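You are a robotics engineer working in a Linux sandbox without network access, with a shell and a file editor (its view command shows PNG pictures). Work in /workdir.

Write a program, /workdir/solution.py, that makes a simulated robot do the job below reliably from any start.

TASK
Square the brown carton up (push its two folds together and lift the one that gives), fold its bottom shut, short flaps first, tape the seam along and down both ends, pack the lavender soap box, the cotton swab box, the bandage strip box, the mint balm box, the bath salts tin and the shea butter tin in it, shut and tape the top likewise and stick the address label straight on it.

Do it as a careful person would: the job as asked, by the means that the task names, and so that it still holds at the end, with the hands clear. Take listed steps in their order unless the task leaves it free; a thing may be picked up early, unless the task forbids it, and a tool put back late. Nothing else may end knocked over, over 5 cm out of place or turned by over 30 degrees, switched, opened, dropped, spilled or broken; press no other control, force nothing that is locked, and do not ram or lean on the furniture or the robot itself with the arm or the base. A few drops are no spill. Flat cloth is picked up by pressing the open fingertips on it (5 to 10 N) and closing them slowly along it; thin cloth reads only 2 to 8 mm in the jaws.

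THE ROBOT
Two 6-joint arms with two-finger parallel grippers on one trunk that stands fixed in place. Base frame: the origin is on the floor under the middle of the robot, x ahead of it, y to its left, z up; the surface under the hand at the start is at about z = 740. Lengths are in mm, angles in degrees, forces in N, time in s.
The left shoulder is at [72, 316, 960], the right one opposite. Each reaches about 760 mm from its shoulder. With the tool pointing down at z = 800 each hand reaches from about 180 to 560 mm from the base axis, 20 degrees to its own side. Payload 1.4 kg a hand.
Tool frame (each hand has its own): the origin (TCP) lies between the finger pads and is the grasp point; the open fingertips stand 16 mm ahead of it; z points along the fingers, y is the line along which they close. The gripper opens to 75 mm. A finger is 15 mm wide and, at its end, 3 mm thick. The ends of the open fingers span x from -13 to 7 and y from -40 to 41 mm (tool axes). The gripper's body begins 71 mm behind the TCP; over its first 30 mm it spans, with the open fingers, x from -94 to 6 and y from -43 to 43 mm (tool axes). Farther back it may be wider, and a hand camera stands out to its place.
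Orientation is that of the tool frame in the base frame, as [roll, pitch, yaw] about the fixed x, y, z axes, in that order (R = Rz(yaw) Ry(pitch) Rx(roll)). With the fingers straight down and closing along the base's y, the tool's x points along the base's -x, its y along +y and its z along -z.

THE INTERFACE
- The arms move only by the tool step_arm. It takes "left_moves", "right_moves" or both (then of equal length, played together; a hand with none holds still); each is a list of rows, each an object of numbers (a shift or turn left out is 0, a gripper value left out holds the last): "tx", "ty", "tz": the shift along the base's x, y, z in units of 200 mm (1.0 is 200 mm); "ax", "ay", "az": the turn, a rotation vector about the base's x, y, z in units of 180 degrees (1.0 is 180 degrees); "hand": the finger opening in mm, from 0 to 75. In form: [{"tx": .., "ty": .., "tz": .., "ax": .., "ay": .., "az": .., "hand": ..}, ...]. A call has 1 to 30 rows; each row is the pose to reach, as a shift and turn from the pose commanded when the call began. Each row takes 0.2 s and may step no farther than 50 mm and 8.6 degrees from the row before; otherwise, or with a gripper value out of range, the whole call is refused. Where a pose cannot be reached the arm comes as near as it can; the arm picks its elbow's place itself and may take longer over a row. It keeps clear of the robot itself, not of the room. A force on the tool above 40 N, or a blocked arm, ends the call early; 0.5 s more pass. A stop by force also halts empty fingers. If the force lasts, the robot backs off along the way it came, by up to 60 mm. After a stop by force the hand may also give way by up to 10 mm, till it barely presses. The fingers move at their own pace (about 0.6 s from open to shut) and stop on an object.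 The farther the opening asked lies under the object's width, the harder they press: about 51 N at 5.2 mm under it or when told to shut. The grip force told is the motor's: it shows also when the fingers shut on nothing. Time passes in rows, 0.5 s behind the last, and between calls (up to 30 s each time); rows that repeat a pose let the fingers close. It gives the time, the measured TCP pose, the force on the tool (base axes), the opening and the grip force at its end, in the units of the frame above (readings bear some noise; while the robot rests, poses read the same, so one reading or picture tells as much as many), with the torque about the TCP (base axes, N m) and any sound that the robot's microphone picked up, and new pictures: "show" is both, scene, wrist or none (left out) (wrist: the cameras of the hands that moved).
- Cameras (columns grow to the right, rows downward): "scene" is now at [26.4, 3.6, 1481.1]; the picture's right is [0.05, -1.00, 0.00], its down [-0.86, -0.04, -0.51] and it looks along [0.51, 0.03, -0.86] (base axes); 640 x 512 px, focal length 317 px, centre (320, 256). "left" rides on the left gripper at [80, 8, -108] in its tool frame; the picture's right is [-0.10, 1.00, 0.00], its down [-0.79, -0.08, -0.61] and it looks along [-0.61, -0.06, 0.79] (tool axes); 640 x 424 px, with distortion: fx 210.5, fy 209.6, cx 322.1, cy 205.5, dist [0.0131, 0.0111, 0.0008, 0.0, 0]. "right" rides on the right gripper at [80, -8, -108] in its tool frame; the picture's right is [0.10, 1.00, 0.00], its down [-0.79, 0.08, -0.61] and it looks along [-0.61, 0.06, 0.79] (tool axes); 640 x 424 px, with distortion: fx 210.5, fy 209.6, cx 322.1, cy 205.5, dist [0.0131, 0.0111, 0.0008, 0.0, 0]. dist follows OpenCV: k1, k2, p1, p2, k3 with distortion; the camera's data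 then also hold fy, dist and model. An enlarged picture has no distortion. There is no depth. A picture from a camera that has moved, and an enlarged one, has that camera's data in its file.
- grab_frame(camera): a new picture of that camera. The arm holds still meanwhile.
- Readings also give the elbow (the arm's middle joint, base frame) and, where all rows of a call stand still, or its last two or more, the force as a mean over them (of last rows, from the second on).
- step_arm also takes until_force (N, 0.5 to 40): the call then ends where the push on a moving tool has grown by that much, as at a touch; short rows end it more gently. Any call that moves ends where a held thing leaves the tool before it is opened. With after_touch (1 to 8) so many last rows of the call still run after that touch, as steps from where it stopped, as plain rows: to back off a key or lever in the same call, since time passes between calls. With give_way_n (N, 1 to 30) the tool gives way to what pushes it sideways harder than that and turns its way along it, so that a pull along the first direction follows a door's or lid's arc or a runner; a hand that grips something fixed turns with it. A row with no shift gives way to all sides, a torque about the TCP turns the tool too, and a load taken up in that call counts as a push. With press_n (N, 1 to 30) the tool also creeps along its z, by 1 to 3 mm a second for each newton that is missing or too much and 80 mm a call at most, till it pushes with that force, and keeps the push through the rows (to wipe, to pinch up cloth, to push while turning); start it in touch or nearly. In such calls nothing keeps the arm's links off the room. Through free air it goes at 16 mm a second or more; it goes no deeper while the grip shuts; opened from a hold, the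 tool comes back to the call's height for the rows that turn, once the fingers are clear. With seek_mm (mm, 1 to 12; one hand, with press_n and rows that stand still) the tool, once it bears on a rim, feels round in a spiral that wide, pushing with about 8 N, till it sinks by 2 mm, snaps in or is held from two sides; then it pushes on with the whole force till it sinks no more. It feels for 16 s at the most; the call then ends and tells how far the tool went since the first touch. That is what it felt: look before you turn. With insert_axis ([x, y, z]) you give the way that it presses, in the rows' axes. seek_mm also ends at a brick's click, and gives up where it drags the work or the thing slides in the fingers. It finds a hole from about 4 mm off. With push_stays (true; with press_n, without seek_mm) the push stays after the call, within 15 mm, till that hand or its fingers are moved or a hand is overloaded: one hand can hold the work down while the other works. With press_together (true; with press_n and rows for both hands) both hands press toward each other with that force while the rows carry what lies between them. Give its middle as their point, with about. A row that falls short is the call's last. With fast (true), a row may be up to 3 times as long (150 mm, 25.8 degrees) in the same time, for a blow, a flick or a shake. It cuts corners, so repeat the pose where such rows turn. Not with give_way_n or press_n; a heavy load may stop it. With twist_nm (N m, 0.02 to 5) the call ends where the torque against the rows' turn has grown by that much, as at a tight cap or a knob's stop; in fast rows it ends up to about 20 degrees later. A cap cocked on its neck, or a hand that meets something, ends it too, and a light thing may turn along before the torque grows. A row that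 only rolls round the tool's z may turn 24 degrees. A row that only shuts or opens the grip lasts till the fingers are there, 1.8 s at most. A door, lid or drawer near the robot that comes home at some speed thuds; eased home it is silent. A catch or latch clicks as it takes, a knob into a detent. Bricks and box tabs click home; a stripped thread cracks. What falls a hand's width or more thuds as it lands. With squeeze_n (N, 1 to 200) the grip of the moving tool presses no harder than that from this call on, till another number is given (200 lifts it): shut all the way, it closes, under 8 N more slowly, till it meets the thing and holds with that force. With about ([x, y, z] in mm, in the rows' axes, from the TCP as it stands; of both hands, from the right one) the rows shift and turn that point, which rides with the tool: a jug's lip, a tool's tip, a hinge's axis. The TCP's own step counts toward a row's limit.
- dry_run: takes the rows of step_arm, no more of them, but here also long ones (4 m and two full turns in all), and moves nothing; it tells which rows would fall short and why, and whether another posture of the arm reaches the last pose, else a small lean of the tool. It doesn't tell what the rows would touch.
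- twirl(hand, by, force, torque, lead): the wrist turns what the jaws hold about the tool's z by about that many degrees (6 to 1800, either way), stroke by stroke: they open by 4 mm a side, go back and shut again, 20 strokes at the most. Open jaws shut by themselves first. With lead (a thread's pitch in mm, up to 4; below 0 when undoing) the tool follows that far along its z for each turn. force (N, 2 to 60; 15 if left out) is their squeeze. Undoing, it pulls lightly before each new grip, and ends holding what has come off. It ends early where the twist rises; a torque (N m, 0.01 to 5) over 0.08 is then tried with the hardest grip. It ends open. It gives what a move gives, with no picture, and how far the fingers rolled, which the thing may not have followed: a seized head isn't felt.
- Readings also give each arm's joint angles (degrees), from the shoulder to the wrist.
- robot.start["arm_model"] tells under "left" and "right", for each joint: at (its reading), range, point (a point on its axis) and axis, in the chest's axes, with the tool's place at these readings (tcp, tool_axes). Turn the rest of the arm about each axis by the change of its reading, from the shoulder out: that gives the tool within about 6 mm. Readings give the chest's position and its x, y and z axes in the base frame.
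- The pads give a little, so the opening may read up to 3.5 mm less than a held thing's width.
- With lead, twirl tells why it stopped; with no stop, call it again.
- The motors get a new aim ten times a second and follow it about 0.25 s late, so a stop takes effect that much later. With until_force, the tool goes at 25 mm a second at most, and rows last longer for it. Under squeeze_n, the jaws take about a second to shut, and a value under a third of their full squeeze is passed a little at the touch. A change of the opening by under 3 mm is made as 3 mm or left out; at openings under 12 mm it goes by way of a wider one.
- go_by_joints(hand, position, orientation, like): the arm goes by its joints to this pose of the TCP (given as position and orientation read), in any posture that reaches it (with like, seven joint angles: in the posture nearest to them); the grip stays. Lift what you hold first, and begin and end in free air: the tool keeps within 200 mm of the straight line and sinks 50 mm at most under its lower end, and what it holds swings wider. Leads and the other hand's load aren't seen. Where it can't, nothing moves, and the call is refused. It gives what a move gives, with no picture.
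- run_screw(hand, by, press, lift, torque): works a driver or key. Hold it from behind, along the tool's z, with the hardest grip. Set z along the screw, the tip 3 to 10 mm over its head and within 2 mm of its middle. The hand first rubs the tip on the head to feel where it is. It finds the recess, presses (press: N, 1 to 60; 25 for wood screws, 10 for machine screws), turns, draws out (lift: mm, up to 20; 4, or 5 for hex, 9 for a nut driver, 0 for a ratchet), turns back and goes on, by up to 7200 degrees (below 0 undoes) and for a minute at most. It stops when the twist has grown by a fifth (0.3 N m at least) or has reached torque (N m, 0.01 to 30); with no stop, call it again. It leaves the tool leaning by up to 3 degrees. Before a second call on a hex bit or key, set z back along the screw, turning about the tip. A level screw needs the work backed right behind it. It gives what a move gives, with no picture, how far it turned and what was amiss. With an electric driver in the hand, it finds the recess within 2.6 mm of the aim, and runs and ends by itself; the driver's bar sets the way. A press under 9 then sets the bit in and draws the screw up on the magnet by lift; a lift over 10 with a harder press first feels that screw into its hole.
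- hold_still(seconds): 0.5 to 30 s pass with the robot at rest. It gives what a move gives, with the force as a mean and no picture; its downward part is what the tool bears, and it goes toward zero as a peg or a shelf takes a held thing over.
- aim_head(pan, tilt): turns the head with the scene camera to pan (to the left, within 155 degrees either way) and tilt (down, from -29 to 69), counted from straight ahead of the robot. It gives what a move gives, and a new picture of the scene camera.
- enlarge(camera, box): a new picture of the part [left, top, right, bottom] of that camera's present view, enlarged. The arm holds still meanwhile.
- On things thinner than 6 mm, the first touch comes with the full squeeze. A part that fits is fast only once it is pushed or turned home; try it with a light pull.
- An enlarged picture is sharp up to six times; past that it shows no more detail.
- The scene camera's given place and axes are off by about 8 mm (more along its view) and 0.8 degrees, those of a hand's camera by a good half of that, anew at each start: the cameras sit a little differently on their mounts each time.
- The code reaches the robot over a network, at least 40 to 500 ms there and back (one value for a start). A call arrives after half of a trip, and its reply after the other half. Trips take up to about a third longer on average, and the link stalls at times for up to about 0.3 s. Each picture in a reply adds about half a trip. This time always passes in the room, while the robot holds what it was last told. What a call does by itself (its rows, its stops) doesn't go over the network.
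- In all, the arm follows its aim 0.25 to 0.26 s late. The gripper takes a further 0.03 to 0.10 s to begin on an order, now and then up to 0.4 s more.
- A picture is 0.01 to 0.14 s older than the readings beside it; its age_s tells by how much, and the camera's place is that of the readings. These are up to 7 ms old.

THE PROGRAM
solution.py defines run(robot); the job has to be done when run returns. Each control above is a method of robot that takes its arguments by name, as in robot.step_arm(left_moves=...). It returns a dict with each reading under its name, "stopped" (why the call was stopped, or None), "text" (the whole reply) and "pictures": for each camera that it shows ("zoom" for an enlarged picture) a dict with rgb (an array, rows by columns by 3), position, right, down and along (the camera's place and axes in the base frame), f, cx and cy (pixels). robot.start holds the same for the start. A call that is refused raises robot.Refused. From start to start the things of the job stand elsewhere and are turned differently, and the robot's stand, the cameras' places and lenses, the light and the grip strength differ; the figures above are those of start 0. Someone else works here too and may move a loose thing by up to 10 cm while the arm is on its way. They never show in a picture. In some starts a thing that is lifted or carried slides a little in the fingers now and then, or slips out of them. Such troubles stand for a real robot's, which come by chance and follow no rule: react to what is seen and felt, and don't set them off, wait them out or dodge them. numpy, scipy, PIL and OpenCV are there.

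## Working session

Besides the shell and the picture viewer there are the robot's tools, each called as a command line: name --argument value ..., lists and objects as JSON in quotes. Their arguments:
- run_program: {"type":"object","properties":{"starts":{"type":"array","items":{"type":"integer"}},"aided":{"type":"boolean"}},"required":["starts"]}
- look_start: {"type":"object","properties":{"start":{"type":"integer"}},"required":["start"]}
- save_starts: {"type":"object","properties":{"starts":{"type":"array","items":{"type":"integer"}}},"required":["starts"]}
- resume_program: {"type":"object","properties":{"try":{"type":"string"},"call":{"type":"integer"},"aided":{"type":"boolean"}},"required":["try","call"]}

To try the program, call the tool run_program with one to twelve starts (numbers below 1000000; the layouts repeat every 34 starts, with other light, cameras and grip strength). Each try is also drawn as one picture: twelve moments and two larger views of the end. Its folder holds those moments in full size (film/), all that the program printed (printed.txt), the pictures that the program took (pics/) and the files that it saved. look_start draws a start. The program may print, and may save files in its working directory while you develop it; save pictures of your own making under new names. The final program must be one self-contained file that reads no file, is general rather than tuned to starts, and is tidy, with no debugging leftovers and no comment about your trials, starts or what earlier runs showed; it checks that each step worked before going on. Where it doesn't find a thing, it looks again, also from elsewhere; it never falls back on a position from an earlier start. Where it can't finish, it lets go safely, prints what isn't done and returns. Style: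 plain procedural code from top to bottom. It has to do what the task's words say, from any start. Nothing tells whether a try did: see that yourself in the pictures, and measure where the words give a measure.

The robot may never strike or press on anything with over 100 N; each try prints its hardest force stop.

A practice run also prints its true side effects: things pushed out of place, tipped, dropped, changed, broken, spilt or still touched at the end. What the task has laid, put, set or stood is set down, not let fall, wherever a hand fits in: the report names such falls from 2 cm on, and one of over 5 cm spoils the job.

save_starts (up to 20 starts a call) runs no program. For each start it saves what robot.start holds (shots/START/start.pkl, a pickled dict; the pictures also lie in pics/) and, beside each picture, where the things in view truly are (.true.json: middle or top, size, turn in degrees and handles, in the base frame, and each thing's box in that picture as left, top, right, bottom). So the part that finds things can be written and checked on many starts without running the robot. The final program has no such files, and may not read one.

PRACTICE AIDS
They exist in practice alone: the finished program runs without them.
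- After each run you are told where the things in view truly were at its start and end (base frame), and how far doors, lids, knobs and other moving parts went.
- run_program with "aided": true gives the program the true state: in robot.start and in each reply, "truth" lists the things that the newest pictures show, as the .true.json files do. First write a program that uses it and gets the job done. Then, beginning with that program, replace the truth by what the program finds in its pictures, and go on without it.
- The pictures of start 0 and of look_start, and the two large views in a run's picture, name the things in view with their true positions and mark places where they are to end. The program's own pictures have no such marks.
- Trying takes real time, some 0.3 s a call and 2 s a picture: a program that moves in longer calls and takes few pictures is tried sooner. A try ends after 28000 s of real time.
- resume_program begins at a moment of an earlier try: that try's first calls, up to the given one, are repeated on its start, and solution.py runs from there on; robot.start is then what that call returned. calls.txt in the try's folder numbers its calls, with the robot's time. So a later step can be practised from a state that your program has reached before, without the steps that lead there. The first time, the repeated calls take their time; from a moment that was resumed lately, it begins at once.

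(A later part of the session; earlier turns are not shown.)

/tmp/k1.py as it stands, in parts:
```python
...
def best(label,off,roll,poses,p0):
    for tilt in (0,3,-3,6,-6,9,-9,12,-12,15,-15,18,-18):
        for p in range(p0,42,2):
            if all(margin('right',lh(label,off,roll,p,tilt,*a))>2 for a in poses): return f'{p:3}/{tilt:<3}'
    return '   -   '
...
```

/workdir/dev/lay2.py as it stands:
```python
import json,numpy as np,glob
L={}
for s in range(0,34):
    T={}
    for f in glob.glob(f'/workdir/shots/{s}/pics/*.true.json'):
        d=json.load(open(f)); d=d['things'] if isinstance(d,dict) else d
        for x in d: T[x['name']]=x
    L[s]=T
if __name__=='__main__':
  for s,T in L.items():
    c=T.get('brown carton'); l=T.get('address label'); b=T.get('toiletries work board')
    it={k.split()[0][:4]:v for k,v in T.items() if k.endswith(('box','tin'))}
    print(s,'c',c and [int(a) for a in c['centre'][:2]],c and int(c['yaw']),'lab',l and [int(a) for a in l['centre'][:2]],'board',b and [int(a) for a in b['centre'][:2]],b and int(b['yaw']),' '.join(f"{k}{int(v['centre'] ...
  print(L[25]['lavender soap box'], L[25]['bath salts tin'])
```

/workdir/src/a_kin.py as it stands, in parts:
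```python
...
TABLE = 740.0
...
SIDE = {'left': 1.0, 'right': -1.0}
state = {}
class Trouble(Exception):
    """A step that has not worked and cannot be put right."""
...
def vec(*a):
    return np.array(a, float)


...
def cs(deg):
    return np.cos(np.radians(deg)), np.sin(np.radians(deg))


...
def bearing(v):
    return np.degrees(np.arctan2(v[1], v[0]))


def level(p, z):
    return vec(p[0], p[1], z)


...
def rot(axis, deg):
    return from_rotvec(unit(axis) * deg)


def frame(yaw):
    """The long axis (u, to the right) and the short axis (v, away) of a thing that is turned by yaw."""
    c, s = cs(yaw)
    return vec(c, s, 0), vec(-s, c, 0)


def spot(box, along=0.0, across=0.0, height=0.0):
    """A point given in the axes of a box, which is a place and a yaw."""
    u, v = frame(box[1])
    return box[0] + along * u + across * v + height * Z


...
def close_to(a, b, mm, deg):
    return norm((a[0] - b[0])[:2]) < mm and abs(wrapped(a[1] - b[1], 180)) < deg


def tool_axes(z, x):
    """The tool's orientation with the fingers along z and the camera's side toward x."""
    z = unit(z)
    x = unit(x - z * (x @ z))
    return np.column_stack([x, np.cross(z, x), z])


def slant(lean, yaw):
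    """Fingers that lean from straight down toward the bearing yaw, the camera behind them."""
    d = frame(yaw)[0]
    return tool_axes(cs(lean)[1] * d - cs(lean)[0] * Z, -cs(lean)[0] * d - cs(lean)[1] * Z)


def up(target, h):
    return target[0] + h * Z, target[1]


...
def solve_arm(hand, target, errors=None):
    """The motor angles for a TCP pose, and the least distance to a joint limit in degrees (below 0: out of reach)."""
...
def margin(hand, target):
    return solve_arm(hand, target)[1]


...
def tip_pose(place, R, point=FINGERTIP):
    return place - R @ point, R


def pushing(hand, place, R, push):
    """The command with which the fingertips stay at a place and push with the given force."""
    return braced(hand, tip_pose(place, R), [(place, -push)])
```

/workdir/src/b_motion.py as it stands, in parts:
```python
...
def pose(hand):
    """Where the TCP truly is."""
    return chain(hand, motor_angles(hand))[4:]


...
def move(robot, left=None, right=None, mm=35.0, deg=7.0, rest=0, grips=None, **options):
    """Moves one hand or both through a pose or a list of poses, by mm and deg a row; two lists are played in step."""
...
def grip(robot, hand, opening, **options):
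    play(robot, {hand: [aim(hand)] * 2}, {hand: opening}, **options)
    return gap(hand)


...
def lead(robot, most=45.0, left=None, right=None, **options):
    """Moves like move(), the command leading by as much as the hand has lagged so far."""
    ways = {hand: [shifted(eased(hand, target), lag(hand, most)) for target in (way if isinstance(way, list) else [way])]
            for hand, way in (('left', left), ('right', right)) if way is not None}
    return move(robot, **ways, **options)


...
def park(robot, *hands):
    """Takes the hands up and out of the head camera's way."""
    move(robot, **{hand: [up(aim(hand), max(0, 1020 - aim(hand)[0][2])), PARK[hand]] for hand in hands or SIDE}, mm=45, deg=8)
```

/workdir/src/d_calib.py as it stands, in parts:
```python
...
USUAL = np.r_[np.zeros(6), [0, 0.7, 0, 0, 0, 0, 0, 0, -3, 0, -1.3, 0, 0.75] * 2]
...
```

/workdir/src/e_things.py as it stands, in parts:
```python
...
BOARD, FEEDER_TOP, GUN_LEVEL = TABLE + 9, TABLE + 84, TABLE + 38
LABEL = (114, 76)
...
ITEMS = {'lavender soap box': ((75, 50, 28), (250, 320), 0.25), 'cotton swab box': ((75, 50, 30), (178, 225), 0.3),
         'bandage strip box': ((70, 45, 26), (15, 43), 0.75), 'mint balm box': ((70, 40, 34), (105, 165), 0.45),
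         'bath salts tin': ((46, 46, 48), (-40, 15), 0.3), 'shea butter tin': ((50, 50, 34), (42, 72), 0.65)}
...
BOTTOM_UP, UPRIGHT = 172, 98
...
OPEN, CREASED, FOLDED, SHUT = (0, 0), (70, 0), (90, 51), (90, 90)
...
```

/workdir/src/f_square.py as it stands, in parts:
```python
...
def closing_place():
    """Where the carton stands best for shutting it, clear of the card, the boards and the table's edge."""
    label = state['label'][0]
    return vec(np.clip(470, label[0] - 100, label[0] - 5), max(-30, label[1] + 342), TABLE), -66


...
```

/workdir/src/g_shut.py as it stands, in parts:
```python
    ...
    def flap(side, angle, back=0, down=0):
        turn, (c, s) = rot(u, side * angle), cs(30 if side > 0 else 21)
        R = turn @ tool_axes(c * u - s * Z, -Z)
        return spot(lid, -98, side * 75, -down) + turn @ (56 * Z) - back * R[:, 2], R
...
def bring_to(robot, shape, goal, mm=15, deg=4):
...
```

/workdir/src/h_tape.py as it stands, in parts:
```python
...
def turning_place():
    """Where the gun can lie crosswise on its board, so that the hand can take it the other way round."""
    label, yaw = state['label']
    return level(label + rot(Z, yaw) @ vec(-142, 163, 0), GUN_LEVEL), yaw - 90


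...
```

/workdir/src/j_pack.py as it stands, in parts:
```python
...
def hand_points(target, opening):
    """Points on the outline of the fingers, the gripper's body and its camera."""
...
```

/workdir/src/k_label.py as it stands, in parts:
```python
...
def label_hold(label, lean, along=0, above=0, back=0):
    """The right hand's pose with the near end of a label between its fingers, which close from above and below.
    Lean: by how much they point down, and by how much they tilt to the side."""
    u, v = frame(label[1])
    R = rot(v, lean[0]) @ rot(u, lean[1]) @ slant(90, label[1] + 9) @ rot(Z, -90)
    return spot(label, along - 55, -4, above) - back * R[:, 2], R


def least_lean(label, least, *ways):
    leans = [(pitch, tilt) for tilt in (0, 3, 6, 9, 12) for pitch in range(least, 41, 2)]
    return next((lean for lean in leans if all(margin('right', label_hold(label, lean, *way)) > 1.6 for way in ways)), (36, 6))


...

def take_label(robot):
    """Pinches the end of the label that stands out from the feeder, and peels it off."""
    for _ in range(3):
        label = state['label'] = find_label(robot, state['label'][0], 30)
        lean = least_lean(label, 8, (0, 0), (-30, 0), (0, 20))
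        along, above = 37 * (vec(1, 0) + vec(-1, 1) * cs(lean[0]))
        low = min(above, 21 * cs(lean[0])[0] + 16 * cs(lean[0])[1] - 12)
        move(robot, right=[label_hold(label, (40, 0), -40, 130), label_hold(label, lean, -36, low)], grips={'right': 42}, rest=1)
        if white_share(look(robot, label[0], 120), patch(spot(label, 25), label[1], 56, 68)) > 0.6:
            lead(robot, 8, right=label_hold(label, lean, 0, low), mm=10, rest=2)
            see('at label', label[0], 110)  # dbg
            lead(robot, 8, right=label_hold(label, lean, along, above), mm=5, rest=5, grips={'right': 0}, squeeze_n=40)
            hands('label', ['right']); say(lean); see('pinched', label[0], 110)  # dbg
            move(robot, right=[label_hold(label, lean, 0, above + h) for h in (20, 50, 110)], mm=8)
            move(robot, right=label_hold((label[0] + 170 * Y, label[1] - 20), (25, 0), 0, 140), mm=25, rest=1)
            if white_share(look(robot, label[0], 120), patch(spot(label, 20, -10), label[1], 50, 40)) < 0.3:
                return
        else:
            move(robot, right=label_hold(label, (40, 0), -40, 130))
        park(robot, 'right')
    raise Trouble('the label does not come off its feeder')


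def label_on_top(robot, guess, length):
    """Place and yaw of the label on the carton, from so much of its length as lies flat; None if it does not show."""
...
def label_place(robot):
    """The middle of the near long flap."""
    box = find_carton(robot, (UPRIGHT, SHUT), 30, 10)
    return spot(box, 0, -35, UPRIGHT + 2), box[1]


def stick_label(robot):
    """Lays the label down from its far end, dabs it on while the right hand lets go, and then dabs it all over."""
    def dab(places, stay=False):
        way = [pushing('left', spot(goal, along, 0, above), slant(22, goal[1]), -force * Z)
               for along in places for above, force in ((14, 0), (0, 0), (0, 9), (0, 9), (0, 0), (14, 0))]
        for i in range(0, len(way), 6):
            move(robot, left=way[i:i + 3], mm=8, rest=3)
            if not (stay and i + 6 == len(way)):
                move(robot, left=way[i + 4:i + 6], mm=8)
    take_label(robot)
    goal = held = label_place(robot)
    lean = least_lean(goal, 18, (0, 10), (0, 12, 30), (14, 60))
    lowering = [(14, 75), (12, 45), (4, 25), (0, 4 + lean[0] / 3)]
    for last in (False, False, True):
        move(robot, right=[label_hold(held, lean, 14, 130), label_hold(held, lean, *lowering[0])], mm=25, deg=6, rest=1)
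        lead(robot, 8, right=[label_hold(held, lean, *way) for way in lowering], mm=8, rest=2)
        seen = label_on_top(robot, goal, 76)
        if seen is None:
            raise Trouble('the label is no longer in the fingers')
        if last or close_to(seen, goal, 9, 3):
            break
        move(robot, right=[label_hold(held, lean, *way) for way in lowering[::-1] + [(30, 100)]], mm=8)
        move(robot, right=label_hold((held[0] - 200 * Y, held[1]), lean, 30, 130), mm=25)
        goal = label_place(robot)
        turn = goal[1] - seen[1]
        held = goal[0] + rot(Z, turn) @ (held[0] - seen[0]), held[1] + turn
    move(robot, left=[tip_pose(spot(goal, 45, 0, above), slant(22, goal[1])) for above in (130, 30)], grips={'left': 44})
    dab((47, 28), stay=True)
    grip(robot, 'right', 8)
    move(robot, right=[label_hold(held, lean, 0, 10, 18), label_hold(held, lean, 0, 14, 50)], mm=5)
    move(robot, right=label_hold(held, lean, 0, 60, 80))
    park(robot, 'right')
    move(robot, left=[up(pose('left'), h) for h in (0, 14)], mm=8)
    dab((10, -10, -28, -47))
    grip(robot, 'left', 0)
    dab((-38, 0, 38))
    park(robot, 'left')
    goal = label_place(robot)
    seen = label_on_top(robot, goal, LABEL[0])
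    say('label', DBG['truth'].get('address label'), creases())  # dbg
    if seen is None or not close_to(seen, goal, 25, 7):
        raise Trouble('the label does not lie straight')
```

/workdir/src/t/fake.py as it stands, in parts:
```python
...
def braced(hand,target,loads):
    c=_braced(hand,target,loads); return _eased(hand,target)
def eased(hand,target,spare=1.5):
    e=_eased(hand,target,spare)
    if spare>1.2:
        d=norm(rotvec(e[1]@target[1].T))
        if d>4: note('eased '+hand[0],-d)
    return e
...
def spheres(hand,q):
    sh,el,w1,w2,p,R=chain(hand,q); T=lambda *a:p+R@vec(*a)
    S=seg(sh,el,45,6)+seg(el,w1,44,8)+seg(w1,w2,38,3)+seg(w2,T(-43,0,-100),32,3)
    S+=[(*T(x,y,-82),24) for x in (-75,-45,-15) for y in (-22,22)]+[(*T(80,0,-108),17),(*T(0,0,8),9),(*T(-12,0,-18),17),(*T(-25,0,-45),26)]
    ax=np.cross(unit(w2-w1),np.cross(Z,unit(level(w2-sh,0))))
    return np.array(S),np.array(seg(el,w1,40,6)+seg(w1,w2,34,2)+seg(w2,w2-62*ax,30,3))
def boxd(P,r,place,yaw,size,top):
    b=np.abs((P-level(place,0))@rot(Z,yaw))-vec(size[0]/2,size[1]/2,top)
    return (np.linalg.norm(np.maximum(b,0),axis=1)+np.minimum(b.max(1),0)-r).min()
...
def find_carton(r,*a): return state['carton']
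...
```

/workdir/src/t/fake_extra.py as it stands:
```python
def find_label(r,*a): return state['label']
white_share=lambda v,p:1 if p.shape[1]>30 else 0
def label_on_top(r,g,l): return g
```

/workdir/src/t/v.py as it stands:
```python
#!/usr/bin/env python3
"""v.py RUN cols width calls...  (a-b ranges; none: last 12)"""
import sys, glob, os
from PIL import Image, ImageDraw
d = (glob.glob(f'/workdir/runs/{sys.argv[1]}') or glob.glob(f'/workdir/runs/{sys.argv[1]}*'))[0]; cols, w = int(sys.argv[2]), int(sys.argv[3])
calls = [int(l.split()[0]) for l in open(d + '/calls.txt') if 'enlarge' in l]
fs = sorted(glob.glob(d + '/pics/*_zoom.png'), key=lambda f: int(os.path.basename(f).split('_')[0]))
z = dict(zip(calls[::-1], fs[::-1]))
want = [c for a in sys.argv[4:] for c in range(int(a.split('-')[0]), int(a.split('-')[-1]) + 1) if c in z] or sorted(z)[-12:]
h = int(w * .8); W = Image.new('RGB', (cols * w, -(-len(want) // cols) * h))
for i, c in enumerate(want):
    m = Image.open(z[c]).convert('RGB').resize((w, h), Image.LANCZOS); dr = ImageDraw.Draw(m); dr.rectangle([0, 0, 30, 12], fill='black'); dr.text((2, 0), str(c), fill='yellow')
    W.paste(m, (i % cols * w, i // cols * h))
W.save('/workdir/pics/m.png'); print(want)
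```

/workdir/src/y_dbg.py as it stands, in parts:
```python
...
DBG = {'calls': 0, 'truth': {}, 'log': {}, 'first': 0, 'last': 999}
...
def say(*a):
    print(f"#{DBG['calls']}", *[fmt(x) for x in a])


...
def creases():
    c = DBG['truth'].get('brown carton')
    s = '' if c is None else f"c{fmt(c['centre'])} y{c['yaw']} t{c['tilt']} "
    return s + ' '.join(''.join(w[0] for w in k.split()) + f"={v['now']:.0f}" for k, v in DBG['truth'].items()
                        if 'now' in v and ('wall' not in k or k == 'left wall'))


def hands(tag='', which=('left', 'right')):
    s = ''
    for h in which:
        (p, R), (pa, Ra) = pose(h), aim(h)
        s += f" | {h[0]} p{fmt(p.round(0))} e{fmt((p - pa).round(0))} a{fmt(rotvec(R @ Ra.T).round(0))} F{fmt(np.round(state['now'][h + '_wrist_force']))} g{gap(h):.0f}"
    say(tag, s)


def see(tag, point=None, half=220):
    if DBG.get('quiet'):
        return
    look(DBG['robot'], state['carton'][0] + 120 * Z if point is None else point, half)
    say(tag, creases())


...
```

```bash
cd /workdir/src; python3 - <<'E'
s=open('k_label.py').read()
s=s.replace('''    """The middle of the near long flap."""
    box = find_carton(robot, (UPRIGHT, SHUT), 30, 10)
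    return spot(box, 0, -35, UPRIGHT + 2), box[1]
''','''    """The middle of the near long flap, and the bearing from there to the carton's left end."""
    box = find_carton(robot, (UPRIGHT, SHUT), 30, 10)
    return spot(box, 0, -35, UPRIGHT + 2), box[1] + 180
''')
s=s.replace("slant(22, goal[1])","slant(22, goal[1] + 180)")
s=s.replace('''    take_label(robot)
    goal = held''','''    find_carton(robot, (UPRIGHT, SHUT), 30, 10)
    bring_to(robot, (UPRIGHT, SHUT), (closing_place()[0], YAWL), 25, 6)
    take_label(robot)
    goal = held''')
s=s.replace("held[0] - 200 * Y","held[0] - 100 * Y")
open('k_label.py','w').write(s)
E
for y in -95 -105 -115; do sed "s/YAWL/$y/" k_label.py > /tmp/k.py; cp k_label.py /tmp/k0.py; cp /tmp/k.py k_label.py; echo == $y; sed -i 's/if i==lo and i>12: state\[.carton.\]=packing_place()/if i==lo and i>12: state["carton"]=packing_place() if i==13 else taping_place()/' t/fake.py; python3 t/fake.py all 20-20 | cut -c1-150; cp /tmp/k0.py k_label.py; done
```

```text
== -95
t 93.60000000000042
20:park:**{hand: [up(aim(hand), max(0, 1020 - aim(hand)[0][2])), PAR         eased l   n=32 28:-9 0:-7 1:-7 4:-7 7:-7
20:stick_label:8, right=[label_hold(held, lean, *way) for way in lowering],  eased r   n=34 28:-40 29:-40 0:-39 1:-39 4:-39
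20:stick_label:right=[label_hold(held, lean, 0, 10, 18), label_hold(held, l  eased r   n=34 28:-51 29:-51 0:-51 1:-51 4:-51
20:stick_label:right=[label_hold(held, lean, 14, 130), label_hold(held, lea  eased r   n=34 28:-37 29:-36 0:-36 1:-36 4:-36
20:stick_label:right=label_hold(held, lean, 0, 60, 80))                      eased r   n=34 28:-58 29:-58 0:-58 1:-58 4:-58
20:take_label:8, right=label_hold(label, lean, along, above), mm=5, rest=5   r feeder  n=12 4:6 33:6 28:6 15:6 13:6
20:take_label:right=[label_hold(label, (40, 0), -40, 130), label_hold(labe   eased r   n=11 15:-27 13:-19 25:-19 19:-13 30:-10
20:touch:ng(hand, spot(now, -s * (118 + off), 0, height + above), R,         eased l   n=25 28:-11 29:-8 9:-6 0:-6 1:-6
20:touch:ng(hand, spot(now, -s * (118 + off), 0, height + above), R,         eased r   n= 7 26:-13 21:-11 28:-9 20:-8 12:-8
== -105
t 94.60000000000042
20:park:**{hand: [up(aim(hand), max(0, 1020 - aim(hand)[0][2])), PAR         eased l   n=34 28:-12 29:-10 0:-8 1:-8 4:-8
20:stick_label:8, right=[label_hold(held, lean, *way) for way in lowering],  eased r   n=29 28:-19 29:-18 0:-18 1:-18 4:-18
20:stick_label:left=[tip_pose(spot(goal, 45, 0, above), slant(22, goal[1] +  eased l   n= 2 28:-7 29:-5
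20:stick_label:right=[label_hold(held, lean, 0, 10, 18), label_hold(held, l  eased r   n=32 28:-29 29:-29 0:-28 1:-28 4:-28
20:stick_label:right=[label_hold(held, lean, 14, 130), label_hold(held, lea  eased r   n=29 28:-17 29:-16 0:-15 1:-15 4:-15
20:stick_label:right=label_hold(held, lean, 0, 60, 80))                      eased r   n=34 28:-36 29:-36 0:-35 1:-35 4:-35
20:take_label:8, right=label_hold(label, lean, along, above), mm=5, rest=5   r feeder  n=12 4:6 33:6 28:6 15:6 13:6
20:take_label:right=[label_hold(label, (40, 0), -40, 130), label_hold(labe   eased r   n=11 15:-27 13:-19 25:-19 19:-13 30:-10
20:touch:ng(hand, spot(now, -s * (118 + off), 0, height + above), R,         eased l   n=32 28:-20 29:-18 9:-16 0:-16 1:-16
20:touch:ng(hand, spot(now, -s * (118 + off), 0, height + above), R,         eased r   n=34 26:-20 21:-18 19:-18 22:-17 15:-17
== -115
t 96.60000000000045
20:park:**{hand: [up(aim(hand), max(0, 1020 - aim(hand)[0][2])), PAR         eased l   n=34 28:-16 29:-13 0:-12 1:-12 4:-12
20:stick_label:left=[tip_pose(spot(goal, 45, 0, above), slant(22, goal[1] +  eased l   n=27 28:-11 29:-8 0:-7 1:-7 4:-7
20:stick_label:right=[label_hold(held, lean, 0, 10, 18), label_hold(held, l  eased r   n= 2 28:-5 29:-4
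20:stick_label:right=label_hold(held, lean, 0, 60, 80))                      eased r   n=32 28:-12 29:-12 0:-12 1:-12 4:-12
20:take_label:8, right=label_hold(label, lean, along, above), mm=5, rest=5   r feeder  n=12 4:6 33:6 28:6 15:6 13:6
20:take_label:right=[label_hold(label, (40, 0), -40, 130), label_hold(labe   eased r   n=11 15:-27 13:-19 25:-19 19:-13 30:-10
20:touch:ng(hand, spot(now, -s * (118 + off), 0, height + above), R,         eased l   n=34 28:-29 29:-27 0:-25 1:-25 4:-25
20:touch:ng(hand, spot(now, -s * (118 + off), 0, height + above), R,         eased r   n=34 26:-36 19:-35 22:-35 15:-34 21:-34
```

```bash
cd /workdir/src; cat t/lib.py | head -40; cat > t/lab.py <<'E'
import glob
src=''.join(open(f).read() for f in sorted(glob.glob('/workdir/src/[a-x]_*.py')))
exec(''.join(l for l in src.splitlines(True) if not l.rstrip().endswith('# dbg')))
state['errors']={h:USUAL[6:19] for h in SIDE}
for place in ((406,-30),(406,60),(406,150),(470,-30),(470,60),(470,150)):
    print(place)
    for yaw in (-30,-45,-60,-75,-90,-100,-110,-120,-130):
        row=[]
        for rev in (0,180):
          for across in (-35,35):
            goal=spot((vec(*place,TABLE),yaw),0,across,100),yaw+rev
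            l=least_lean(goal,14,(0,10),(0,14,50),(14,70))
            row.append(f"{l if l!=(36,6) else '-'!s:10}")
        print('  ',yaw,*row)
E
python3 t/lab.py
```

```text
import glob, pickle, json, sys, time, os
for f in sorted(glob.glob('/workdir/src/[a-x]_*.py')): exec(open(f).read())
exec(open('/workdir/src/y_dbg.py').read())
from PIL import Image
def load(d, ck=None):
    """zooms of a run by call number; state from its last checkpoint"""
    d = (glob.glob(f'/workdir/runs/{d}') or glob.glob(f'/workdir/runs/{d}*'))[0]
    cks = sorted(glob.glob(d + '/ck*.pkl'), key=lambda f: int(f.split('ck')[-1][:-4]))
    if cks: state.update(pickle.load(open(cks[-1] if ck is None else f'{d}/ck{ck}.pkl', 'rb')))
    else:
        s = open(d + '/solution.py').read(); state.update(pickle.loads(base64.b64decode(eval(s.split("DBG['resume'] = ")[1].split('\n')[0]))))
    calls = [int(l.split()[0]) for l in open(d + '/calls.txt') if 'enlarge' in l]
    fs = sorted(glob.glob(d + '/pics/*_zoom.png'), key=lambda f: int(os.path.basename(f).split('_')[0]))
    log = pickle.load(open(d + '/truth.pkl', 'rb'))
    return dict(zip(calls[::-1], fs[::-1])), log
def view_of(f):
    p = {k: np.array(v) if isinstance(v, list) else v for k, v in json.load(open(f[:-3] + 'json')).items()}
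    return corrected({**p, 'rgb': np.array(Image.open(f).convert('RGB'))}, state['camera_error'])
def draw(im, view, edges, place, yaw, col=(0, 255, 0)):
    for e in edges: cv2.line(im, *[tuple(map(int, project(view, level(place, 0) + rot(Z, yaw) @ vec(*q)))) for q in e], col, 1)
def sheet(ims, cols=3, w=620):
    ims = [cv2.resize(m, (w, int(w * .8)), interpolation=cv2.INTER_AREA) for m in ims]
    ims += [ims[0] * 0] * (-len(ims) % cols)
    Image.fromarray(np.vstack([np.hstack(ims[i:i + cols]) for i in range(0, len(ims), cols)])).save('/workdir/pics/m.png')
(406, -30)
   -30 (14, 0)    (14, 0)    -          -         
   -45 (28, 0)    -          -          -         
   -60 -          -          -          -         
   -75 -          -          -          -         
   -90 -          -          -          -         
   -100 -          -          -          -         
   -110 -          -          (14, 6)    -         
   -120 -          -          (18, 0)    (14, 0)   
   -130 -          -          (24, 0)    (16, 0)   
(406, 60)
   -30 (18, 0)    -          -          -         
   -45 -          -          -          -         
   -60 -          -          -          -         
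   -75 -          -          -          -         
   -90 -          -          -          -         
   -100 -          -          (14, 3)    (14, 9)   
   -110 -          -          (14, 0)    (14, 0)   
   -120 -          -          (16, 0)    (14, 0)   
   -130 -          -          (16, 0)    (16, 0)   
(406, 150)
   -30 -          -          -          -         
   -45 -          -          -          -         
   -60 -          -          -          -         
   -75 -          -          -          -         
   -90 -          -          (14, 3)    (14, 9)   
   -100 -          -          (14, 0)    (14, 0)   
   -110 -          -          (14, 0)    (14, 0)   
   -120 -          -          (14, 0)    (14, 0)   
   -130 -          -          (14, 0)    (14, 0)   
(470, -30)
   -30 (14, 0)    (14, 0)    -          -         
   -45 (22, 0)    -          -          -         
   -60 -          -          -          -         
   -75 -          -          -          -         
   -90 -          -          -          -         
   -100 -          -          -          -         
   -110 -          -          (14, 9)    -         
   -120 -          -          (14, 0)    (14, 0)   
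   -130 -          -          (16, 0)    (14, 0)   
(470, 60)
   -30 (14, 0)    -          -          -         
   -45 -          -          -          -         
   -60 -          -          -          -         
   -75 -          -          -          -         
   -90 -          -          -          -         
   -100 -          -          (14, 6)    (14, 12)  
   -110 -          -          (14, 0)    (14, 0)   
   -120 -          -          (14, 0)    (14, 0)   
   -130 -          -          (14, 0)    (14, 0)   
(470, 150)
   -30 -          -          -          -         
   -45 -          -          -          -         
   -60 -          -          -          -         
   -75 -          -          -          -         
   -90 -          -          (14, 9)    (14, 12)  
   -100 -          -          (14, 0)    (14, 0)   
   -110 -          -          (14, 0)    (14, 0)   
   -120 -          -          (14, 0)    (14, 0)   
   -130 -          -          (14, 0)    (14, 0)   
```

```bash
cd /workdir/src; python3 - <<'E'
s=open('k_label.py').read()
i=s.index('def stick_label')
s=s[:i]+'''def stick_label(robot):
    """Lays the label down from its far end, holds it while the right hand lets go, and then dabs it on all over."""
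    def finger(along, across, above, force=0):
        return pushing('left', spot(goal, along, across, above), slant(28, -50), -force * Z)

    def dab(along, across):
        move(robot, left=[finger(along, across, 14), finger(along, across, 0), finger(along, across, 0, 9)], mm=8, rest=3)

    def lift():
        move(robot, left=[up(pose('left'), h) for h in (0, 14)], mm=8)
    find_carton(robot, (UPRIGHT, SHUT))
    bring_to(robot, (UPRIGHT, SHUT), (closing_place()[0], -122), 25, 4)
    take_label(robot)
    goal = held = label_place(robot)
    lean = least_lean(goal, 18, (0, 10), (0, 14, 50), (14, 70))
    lowering = [(14, 75), (12, 45), (4, 25), (0, 4 + lean[0] / 3)]
    for last in (False, False, True):
        move(robot, right=[label_hold(held, lean, 14, 130), label_hold(held, lean, *lowering[0])], mm=25, deg=6, rest=1)
        lead(robot, 8, right=[label_hold(held, lean, *way) for way in lowering], mm=8, rest=2)
        seen = label_on_top(robot, goal, 76)
        if seen is None:
            raise Trouble('the label is no longer in the fingers')
        if last or close_to(seen, goal, 9, 3):
            break
        move(robot, right=[label_hold(held, lean, *way) for way in lowering[::-1] + [(30, 100)]], mm=8)
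        move(robot, right=label_hold((held[0] - 150 * Y, held[1] - 20), lean, 30, 130), mm=25)
        goal = label_place(robot)
        turn = goal[1] - seen[1]
        held = goal[0] + rot(Z, turn) @ (held[0] - seen[0]), held[1] + turn
    goal = seen
    move(robot, left=[finger(40, 0, above) for above in (130, 30)], grips={'left': 0})
    dab(40, 0)
    lift()
    dab(10, 0)
    hands('held'); see('held', goal[0], 130)  # dbg
    grip(robot, 'right', 8)
    move(robot, right=[label_hold(held, lean, 0, 10, 18), label_hold(held, lean, 0, 14, 50)], mm=5)
    see('let go', goal[0], 130)  # dbg
    move(robot, right=label_hold(held, lean, 0, 70, 60))
    park(robot, 'right')
    for along, across in ((-10, 0), (-38, 0), *[(along, across) for along in (-42, 0, 42) for across in (-22, 22)]):
        lift()
        dab(along, across)
    lift()
    park(robot, 'left')
    goal = label_place(robot)
    seen = label_on_top(robot, goal, LABEL[0])
    say('label', DBG['truth'].get('address label'), creases())  # dbg
    if seen is None or not close_to(seen, goal, 25, 7):
        raise Trouble('the label does not lie straight')


'''
open('k_label.py','w').write(s)
s=open('b_motion.py').read() 
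a=open('a_kin.py').read()
a=a.replace("    return braced(hand, tip_pose(place, R), [(place, -push)])","    return braced(hand, tip_pose(place, eased(hand, tip_pose(place, R))[1]), [(place, -push)])")
open('a_kin.py','w').write(a)
E
grep -n "def pushing" -A3 a_kin.py b_motion.py; python3 t/fake.py all 20-20 | cut -c1-150; python3 mk.py from=077_start28:20
```

```text
a_kin.py:185:def pushing(hand, place, R, push):
a_kin.py-186-    """The command with which the fingertips stay at a place and push with the given force."""
a_kin.py-187-    return braced(hand, tip_pose(place, eased(hand, tip_pose(place, R))[1]), [(place, -push)])
a_kin.py-188-
t 102.20000000000051
20:park:**{hand: [up(aim(hand), max(0, 1020 - aim(hand)[0][2])), PAR         eased l   n=34 22:-6 15:-6 19:-6 2:-5 6:-5
20:take_label:8, right=label_hold(label, lean, along, above), mm=5, rest=5   r feeder  n=12 4:6 33:6 28:6 15:6 13:6
20:take_label:right=[label_hold(label, (40, 0), -40, 130), label_hold(labe   eased r   n=11 15:-27 13:-19 25:-19 19:-13 30:-10
20:touch:ng(hand, spot(now, -s * (118 + off), 0, height + above), R,         eased l   n=34 28:-36 29:-33 9:-30 0:-30 1:-30
20:touch:ng(hand, spot(now, -s * (118 + off), 0, height + above), R,         eased r   n=34 19:-48 22:-48 26:-48 15:-47 21:-46
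resume 077_start28 call 507
```

resume_program --try "077_start28" --call 507 --aided true

```text
start 28: the program ran to its end; ended at 1181 s after 52 calls; force stops 0; side effects: none; picture: runs/078_start28/film.png
truly, at the start (base frame, mm): brown carton middle [501.0, 24.0, 742.0], turned -97.0 degrees; lavender soap box middle [563.0, 250.0, 763.0], turned -169.0 degrees; brown carton inside top [459.0, 30.0, 818.0], turned -97.0 degrees; cotton swab box middle [455.0, 229.0, 764.0], turned -169.0 degrees; bandage strip box middle [547.0, 333.0, 762.0], turned -169.0 degrees; mint balm box middle [439.0, 312.0, 766.0], turned -169.0 degrees; bath salts tin middle [532.0, 412.0, 773.0], turned -169.0 degrees; shea butter tin middle [424.0, 391.0, 766.0], turned -169.0 degrees; address label middle [593.0, -451.0, 824.0], turned -89.0 degrees; brown carton back bottom flap middle [397.0, -114.0, 751.0], turned to 0.0 degrees (shut 90.0, open 0.0); brown carton front bottom flap middle [416.0, 35.0, 742.0], turned to 0.0 degrees (shut 90.0, open 0.0); brown carton right bottom flap middle [396.0, -149.0, 744.0], turned to -0.0 degrees (shut 90.0, open 0.0); brown carton left bottom flap middle [424.0, 70.0, 748.0], turned to 0.0 degrees (shut 90.0, open 0.0); brown carton back wall middle [482.0, -124.0, 751.0], turned to 178.0 degrees (shut 90.0, open 0.0); brown carton left wall middle [506.0, 59.0, 748.0], turned to 2.0 degrees (shut 90.0, open 0.0); brown carton back top flap middle [568.0, -135.0, 751.0], turned to 0.0 degrees (shut 90.0, open 0.0)
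truly, at the end (base frame, mm): brown carton middle [555.0, -61.0, 790.0], turned -120.0 degrees; address label middle [458.0, -5.0, 840.0], turned -30.0 degrees; toiletries work board middle [492.0, 328.0, 744.0], turned -169.0 degrees
truly, parts that move: brown carton back bottom flap turns from 90 (shut) to 0 (open) degrees: 0 at the start, 0 to 90 on the way, 90 at the end; brown carton front bottom flap turns from 90 (shut) to 0 (open) degrees: 0 at the start, 0 to 0 on the way, 0 at the end; brown carton right bottom flap turns from 90 (shut) to 0 (open) degrees: -0 at the start, -0 to -0 on the way, -0 at the end; brown carton left bottom flap turns from 90 (shut) to 0 (open) degrees: 0 at the start, 0 to 0 on the way, 0 at the end; brown carton back wall turns from 90 (shut) to 0 (open) degrees: 178 at the start, 92.4 to 178 on the way, 92.4 at the end; brown carton left wall turns from 90 (shut) to 0 (open) degrees: 2 at the start, 2 to 87.6 on the way, 87.6 at the end; brown carton back top flap turns from 90 (shut) to 0 (open) degrees: 0 at the start, 0 to 90.3 on the way, 90.2 at the end; brown carton right top flap turns from 90 (shut) to 0 (open) degrees: 88.7 at the start, 88.7 to 90 on the way, 89.9 at the end
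== stage 20 labelling call 507 t=1069
#508   saw (98, (90, 90)) [500.7 -27.9] -39.6 score 0.57 err [8.9 -4.4] 0.4
#510 twisted  | l p[552 78 823] e[12 23 -4] a[5 -3 2] F[10 5 2] g0 | r p[428 -123 824] e[-21 -22 -10] a[-6 5 -1] F[-6 -8 -2] g0
#514   saw (98, (90, 90)) [493.4 -22.1] -119.8 score 0.48 err [2.4 1.4] 0.2
#514 goal [497.9 -30 740] -122
#515   saw address label [597.9 -449.5] -89.6 score 0.88 err [4.9 1.5] -0.6
#519 at label c[556 -61 790] y-120.0 t90 rtf=90 ftf=90
#520 label  | r p[543 -454 829] e[1 0 2] a[0 0 -0] F[1 -1 0] g1
#520 [10 0]
#521 pinched c[556 -61 790] y-120.0 t90 rtf=90 ftf=90
#525   saw (98, (90, 90)) [493.1 -22.1] -119.9 score 0.48 err [2.1 1.4] 0.1
#528   saw address label [465.4 -3.2] -28.9 score 0.81 0.98 err [6.4 0.8] 1.1
#532 held  | l p[462 14 854] e[10 -8 13] a[-3 -3 0] F[0 -1 11] g0 | r p[439 -54 849] e[1 -1 1] a[-0 1 -0] F[1 1 1] g1
#533 held c[555 -61 790] y-120.0 t90 btf=90 rtf=90 ltf=90 ftf=90 lw=88
#536 let go c[555 -61 790] y-120.0 t90 btf=90 rtf=90 ltf=90 ftf=90 bbf=90 lw=88
#557   saw (98, (90, 90)) [496.3 -25.6] -117.8 score 0.50 err [6.3 -2.1] 2.2
#558   saw address label [463.6 -3.4] -29.6 score 0.83 0.98 err [5.6 1.6] 0.4
#558 label [458 -5 840] y-30.0 t0 c[555 -61 790] y-120.0 t90 
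== stage 21 end call 559 t=1181
```

```bash
cd /workdir/src; python3 t/v.py 078 3 600 521 528 533 536 557 558
```

```text
[521, 528, 533, 536, 557, 558]
```

View /workdir/pics/m.png

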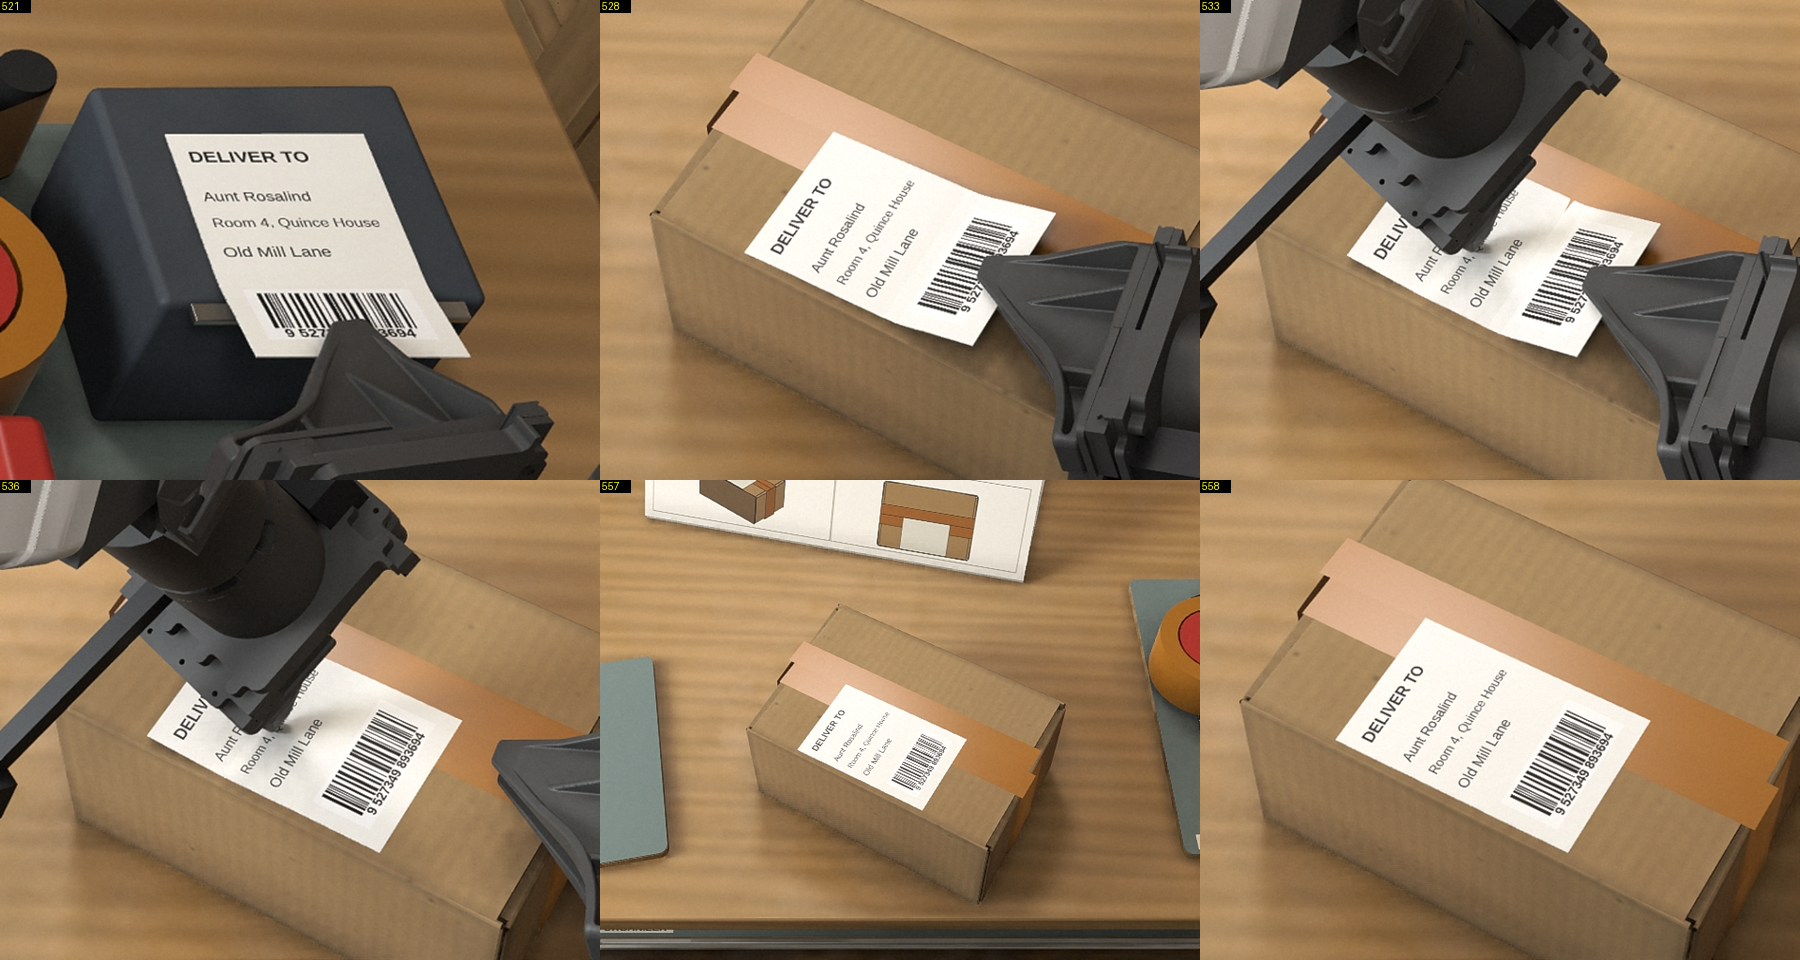

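```bash
cd /workdir/src; sed -i 's/spot(box, 0, -35, UPRIGHT + 2)/spot(box, 0, -31, UPRIGHT + 2)/' k_label.py
cat > t/tip.py <<'E'
import sys
argv=sys.argv; sys.argv=['x','0','99-99']
exec(open('/workdir/src/t/fake.py').read().split("lo,hi=map")[0])
state['errors']={h:USUAL[6:19] for h in SIDE}
H=134
def sq(hand,grip,yaw,t,off,lift,inw=77,p0=20):
    (u,v),inward=frame(yaw),SIDE[hand]*frame(yaw)[0]
    R=tool_axes(cs(inw)[0]*rot(u,-p0-90*t)@v+cs(inw)[1]*inward,inward)
    return tip_pose(level(grip,TABLE+H+lift)-(110+off)*inward-6*R[:,0],R)
def obstacles(T,where):
    l=T['address label']; lab=vec(*l['centre']),l['yaw']+90; state['label']=lab
    g=(level(spot(lab,-120,109),GUN_LEVEL),lab[1]) if where=='home' else turning_place()
    obs=[(spot(lab,26),lab[1],(118,120),824),(lab[0],lab[1],(114,76),825),(spot(g,2),g[1],(125,22),795),(spot(g,129,27),g[1]+45,(96,96),803),(spot(g,205,-10),g[1],(90,70),803)]
    return lab,obs,[(vec(*T[k]['centre']),T[k]['yaw'],ITEMS[k][0],BOARD+ITEMS[k][0][2]) for k in ITEMS]
def ev(hand,tg,obs):
    q,m=solve_arm(hand,tg)
    if m<0: return m,0
    S=spheres(hand,q)[1]; P=hand_points(tg,36); r=np.r_[np.zeros(len(P)),S[:,3]]; P=np.vstack([P,S[:,:3]])
    return m,min(boxd(P,r,*o) for o in obs)
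def standup(box):
    u,v=frame(box[1]); R=rot(u,-14)@tool_axes(u+v,-u)
    p=spot(box,-15,22-87,158)
    return min(margin('left',(p,R)),margin('left',(p-55*R[:,2],R)))
if __name__=='__main__':
  for n in sorted(range(34),key=lambda n:TRUTH[n]['address label']['centre'][0]):
    out=''
    for where in ('home','turn'):
        lab,obs,items=obstacles(TRUTH[n],where); best=[]
        for x in range(330,500,15):
            if x>lab[0][0]+35 or x<lab[0][0]-165: continue
            for dy in range(340,470,15):
                for dyaw in (-6,0,6):
                    place=vec(x,lab[0][1]+dy,TABLE); yaw=bearing(place-60*X)-90+dyaw
                    s=standup((place,yaw))
                    if s<1: continue
                    g=spot((place,yaw),0,41)
                    r=[ev(h,sq(h,g,yaw,1,10,0),items if h=='left' else obs) for h in SIDE]
                    m=min(a for a,b in r); c=min(b for a,b in r)
                    best.append((min(m,6)*2+min(c,20)-(99 if m<2 else 0)-abs(dyaw)/10,x,dy,dyaw,m,c,s))
        b=max(best) if best else None
        out+=f' | {where} '+(' '.join(f'{a:4.0f}' for a in b[1:]) if b else '-')
    print(f'{n:2d}',lab[0][:2].round(),out,flush=True)
E
time python3 t/tip.py
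```

```text
19 [ 411. -474.]  | home  330  460    6   10   23    2 | turn  435  415    0   11   25    5
22 [ 414. -377.]  | home  330  430    6    6    4    3 | turn  375  400    6    7   23    3
15 [ 418. -492.]  | home  330  460    6   10   23    2 | turn  450  445    0   11   24    5
 2 [ 430. -448.]  | home  465  460    0   11   20    2 | turn  465  460    0   11   20    2
 6 [ 430. -448.]  | home  465  460    0   11   20    2 | turn  465  460    0   11   24    2
13 [ 430. -498.]  | home  345  415    6   10   20    2 | turn  465  460    0   10   27    6
25 [ 430. -498.]  | home  360  400    0    9   18    1 | turn  450  445    0    9   21    5
24 [ 462. -427.]  | home  345  460    6   10   26    2 | turn  495  415    0    8   25    7
 3 [ 464. -433.]  | home  480  460    0    8   21    2 | turn  495  445    0    8   36    5
17 [ 464. -390.]  | home  330  445    6    5   14    3 | turn  480  415    0    9   25    2
32 [ 464. -380.]  | home  330  430    6    7   15    3 | turn  480  400    0   10   22    3
18 [ 465. -442.]  | home  330  460    6   10   25    2 | turn  495  430    0    8   32    7
 5 [ 466. -440.]  | home  495  445    0    9   19    5 | turn  495  445    0    9   32    5
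10 [ 469. -420.]  | home  330  415    6   10   20    2 | turn  495  430    0    8   34    5
 0 [ 480. -398.]  | home  330  445    6    8   30    3 | turn  330  445    6    8   24    3
 8 [ 480. -398.]  | home  330  445    6    8   30    3 | turn  495  415    0    6   26    5
12 [ 480. -348.]  | home  330  400    6    6   -2    3 | turn  345  385    6    8   21    2
23 [ 480. -348.]  | home  330  400    6    6   -2    3 | turn  345  385    6    8   21    2
30 [ 480. -498.]  | home  420  460    0   11   24    1 | turn  465  460    0   10   46    6
16 [ 512. -378.]  | home  360  415    6    6   17    2 | turn  480  400    0   10   21    2
20 [ 515. -350.]  | home  360  370    6   10    1    2 | turn  360  385    6    6   17    2
21 [ 515. -330.]  | home  360  340    6   10    0    3 | turn  360  355    6    9   15    2
27 [ 520. -426.]  | home  375  445    6    8   30    3 | turn  495  430    0   10   21    6
 1 [ 530. -398.]  | home  375  415    6    8   24    3 | turn  495  415    0    6   26    5
 4 [ 530. -498.]  | home  465  460    0   10   26    6 | turn  465  460    0   10   31    6
 7 [ 530. -448.]  | home  405  445    6    6   30    2 | turn  495  460    0    8   31    5
33 [ 530. -498.]  | home  405  415    0    8   26    4 | turn  420  460    6    8   23    4
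11 [ 561. -426.]  | home  435  400    0   11   23    2 | turn  495  430    0   10   35    6
14 [ 565. -434.]  | home  435  400    0   11   23    2 | turn  480  400    0    6   19    7
31 [ 565. -426.]  | home  435  400    0   11   20    2 | turn  495  430    0   10   23    6
26 [ 566. -317.]  | home  480  340    0   10  -20    2 | turn  480  340    0   10    8    2
 9 [ 568. -371.]  | home  405  370    6    6    3    2 | turn  480  400    0    8   22    2
29 [ 580. -398.]  | home  465  415    0   11   10    1 | turn  495  415    0    6   27    5
28 [ 593. -451.]  | home  450  400    0   10   20    5 | turn  480  415    0    5   17    7
real	0m18.404s
user	0m17.988s
sys	0m0.163s
```

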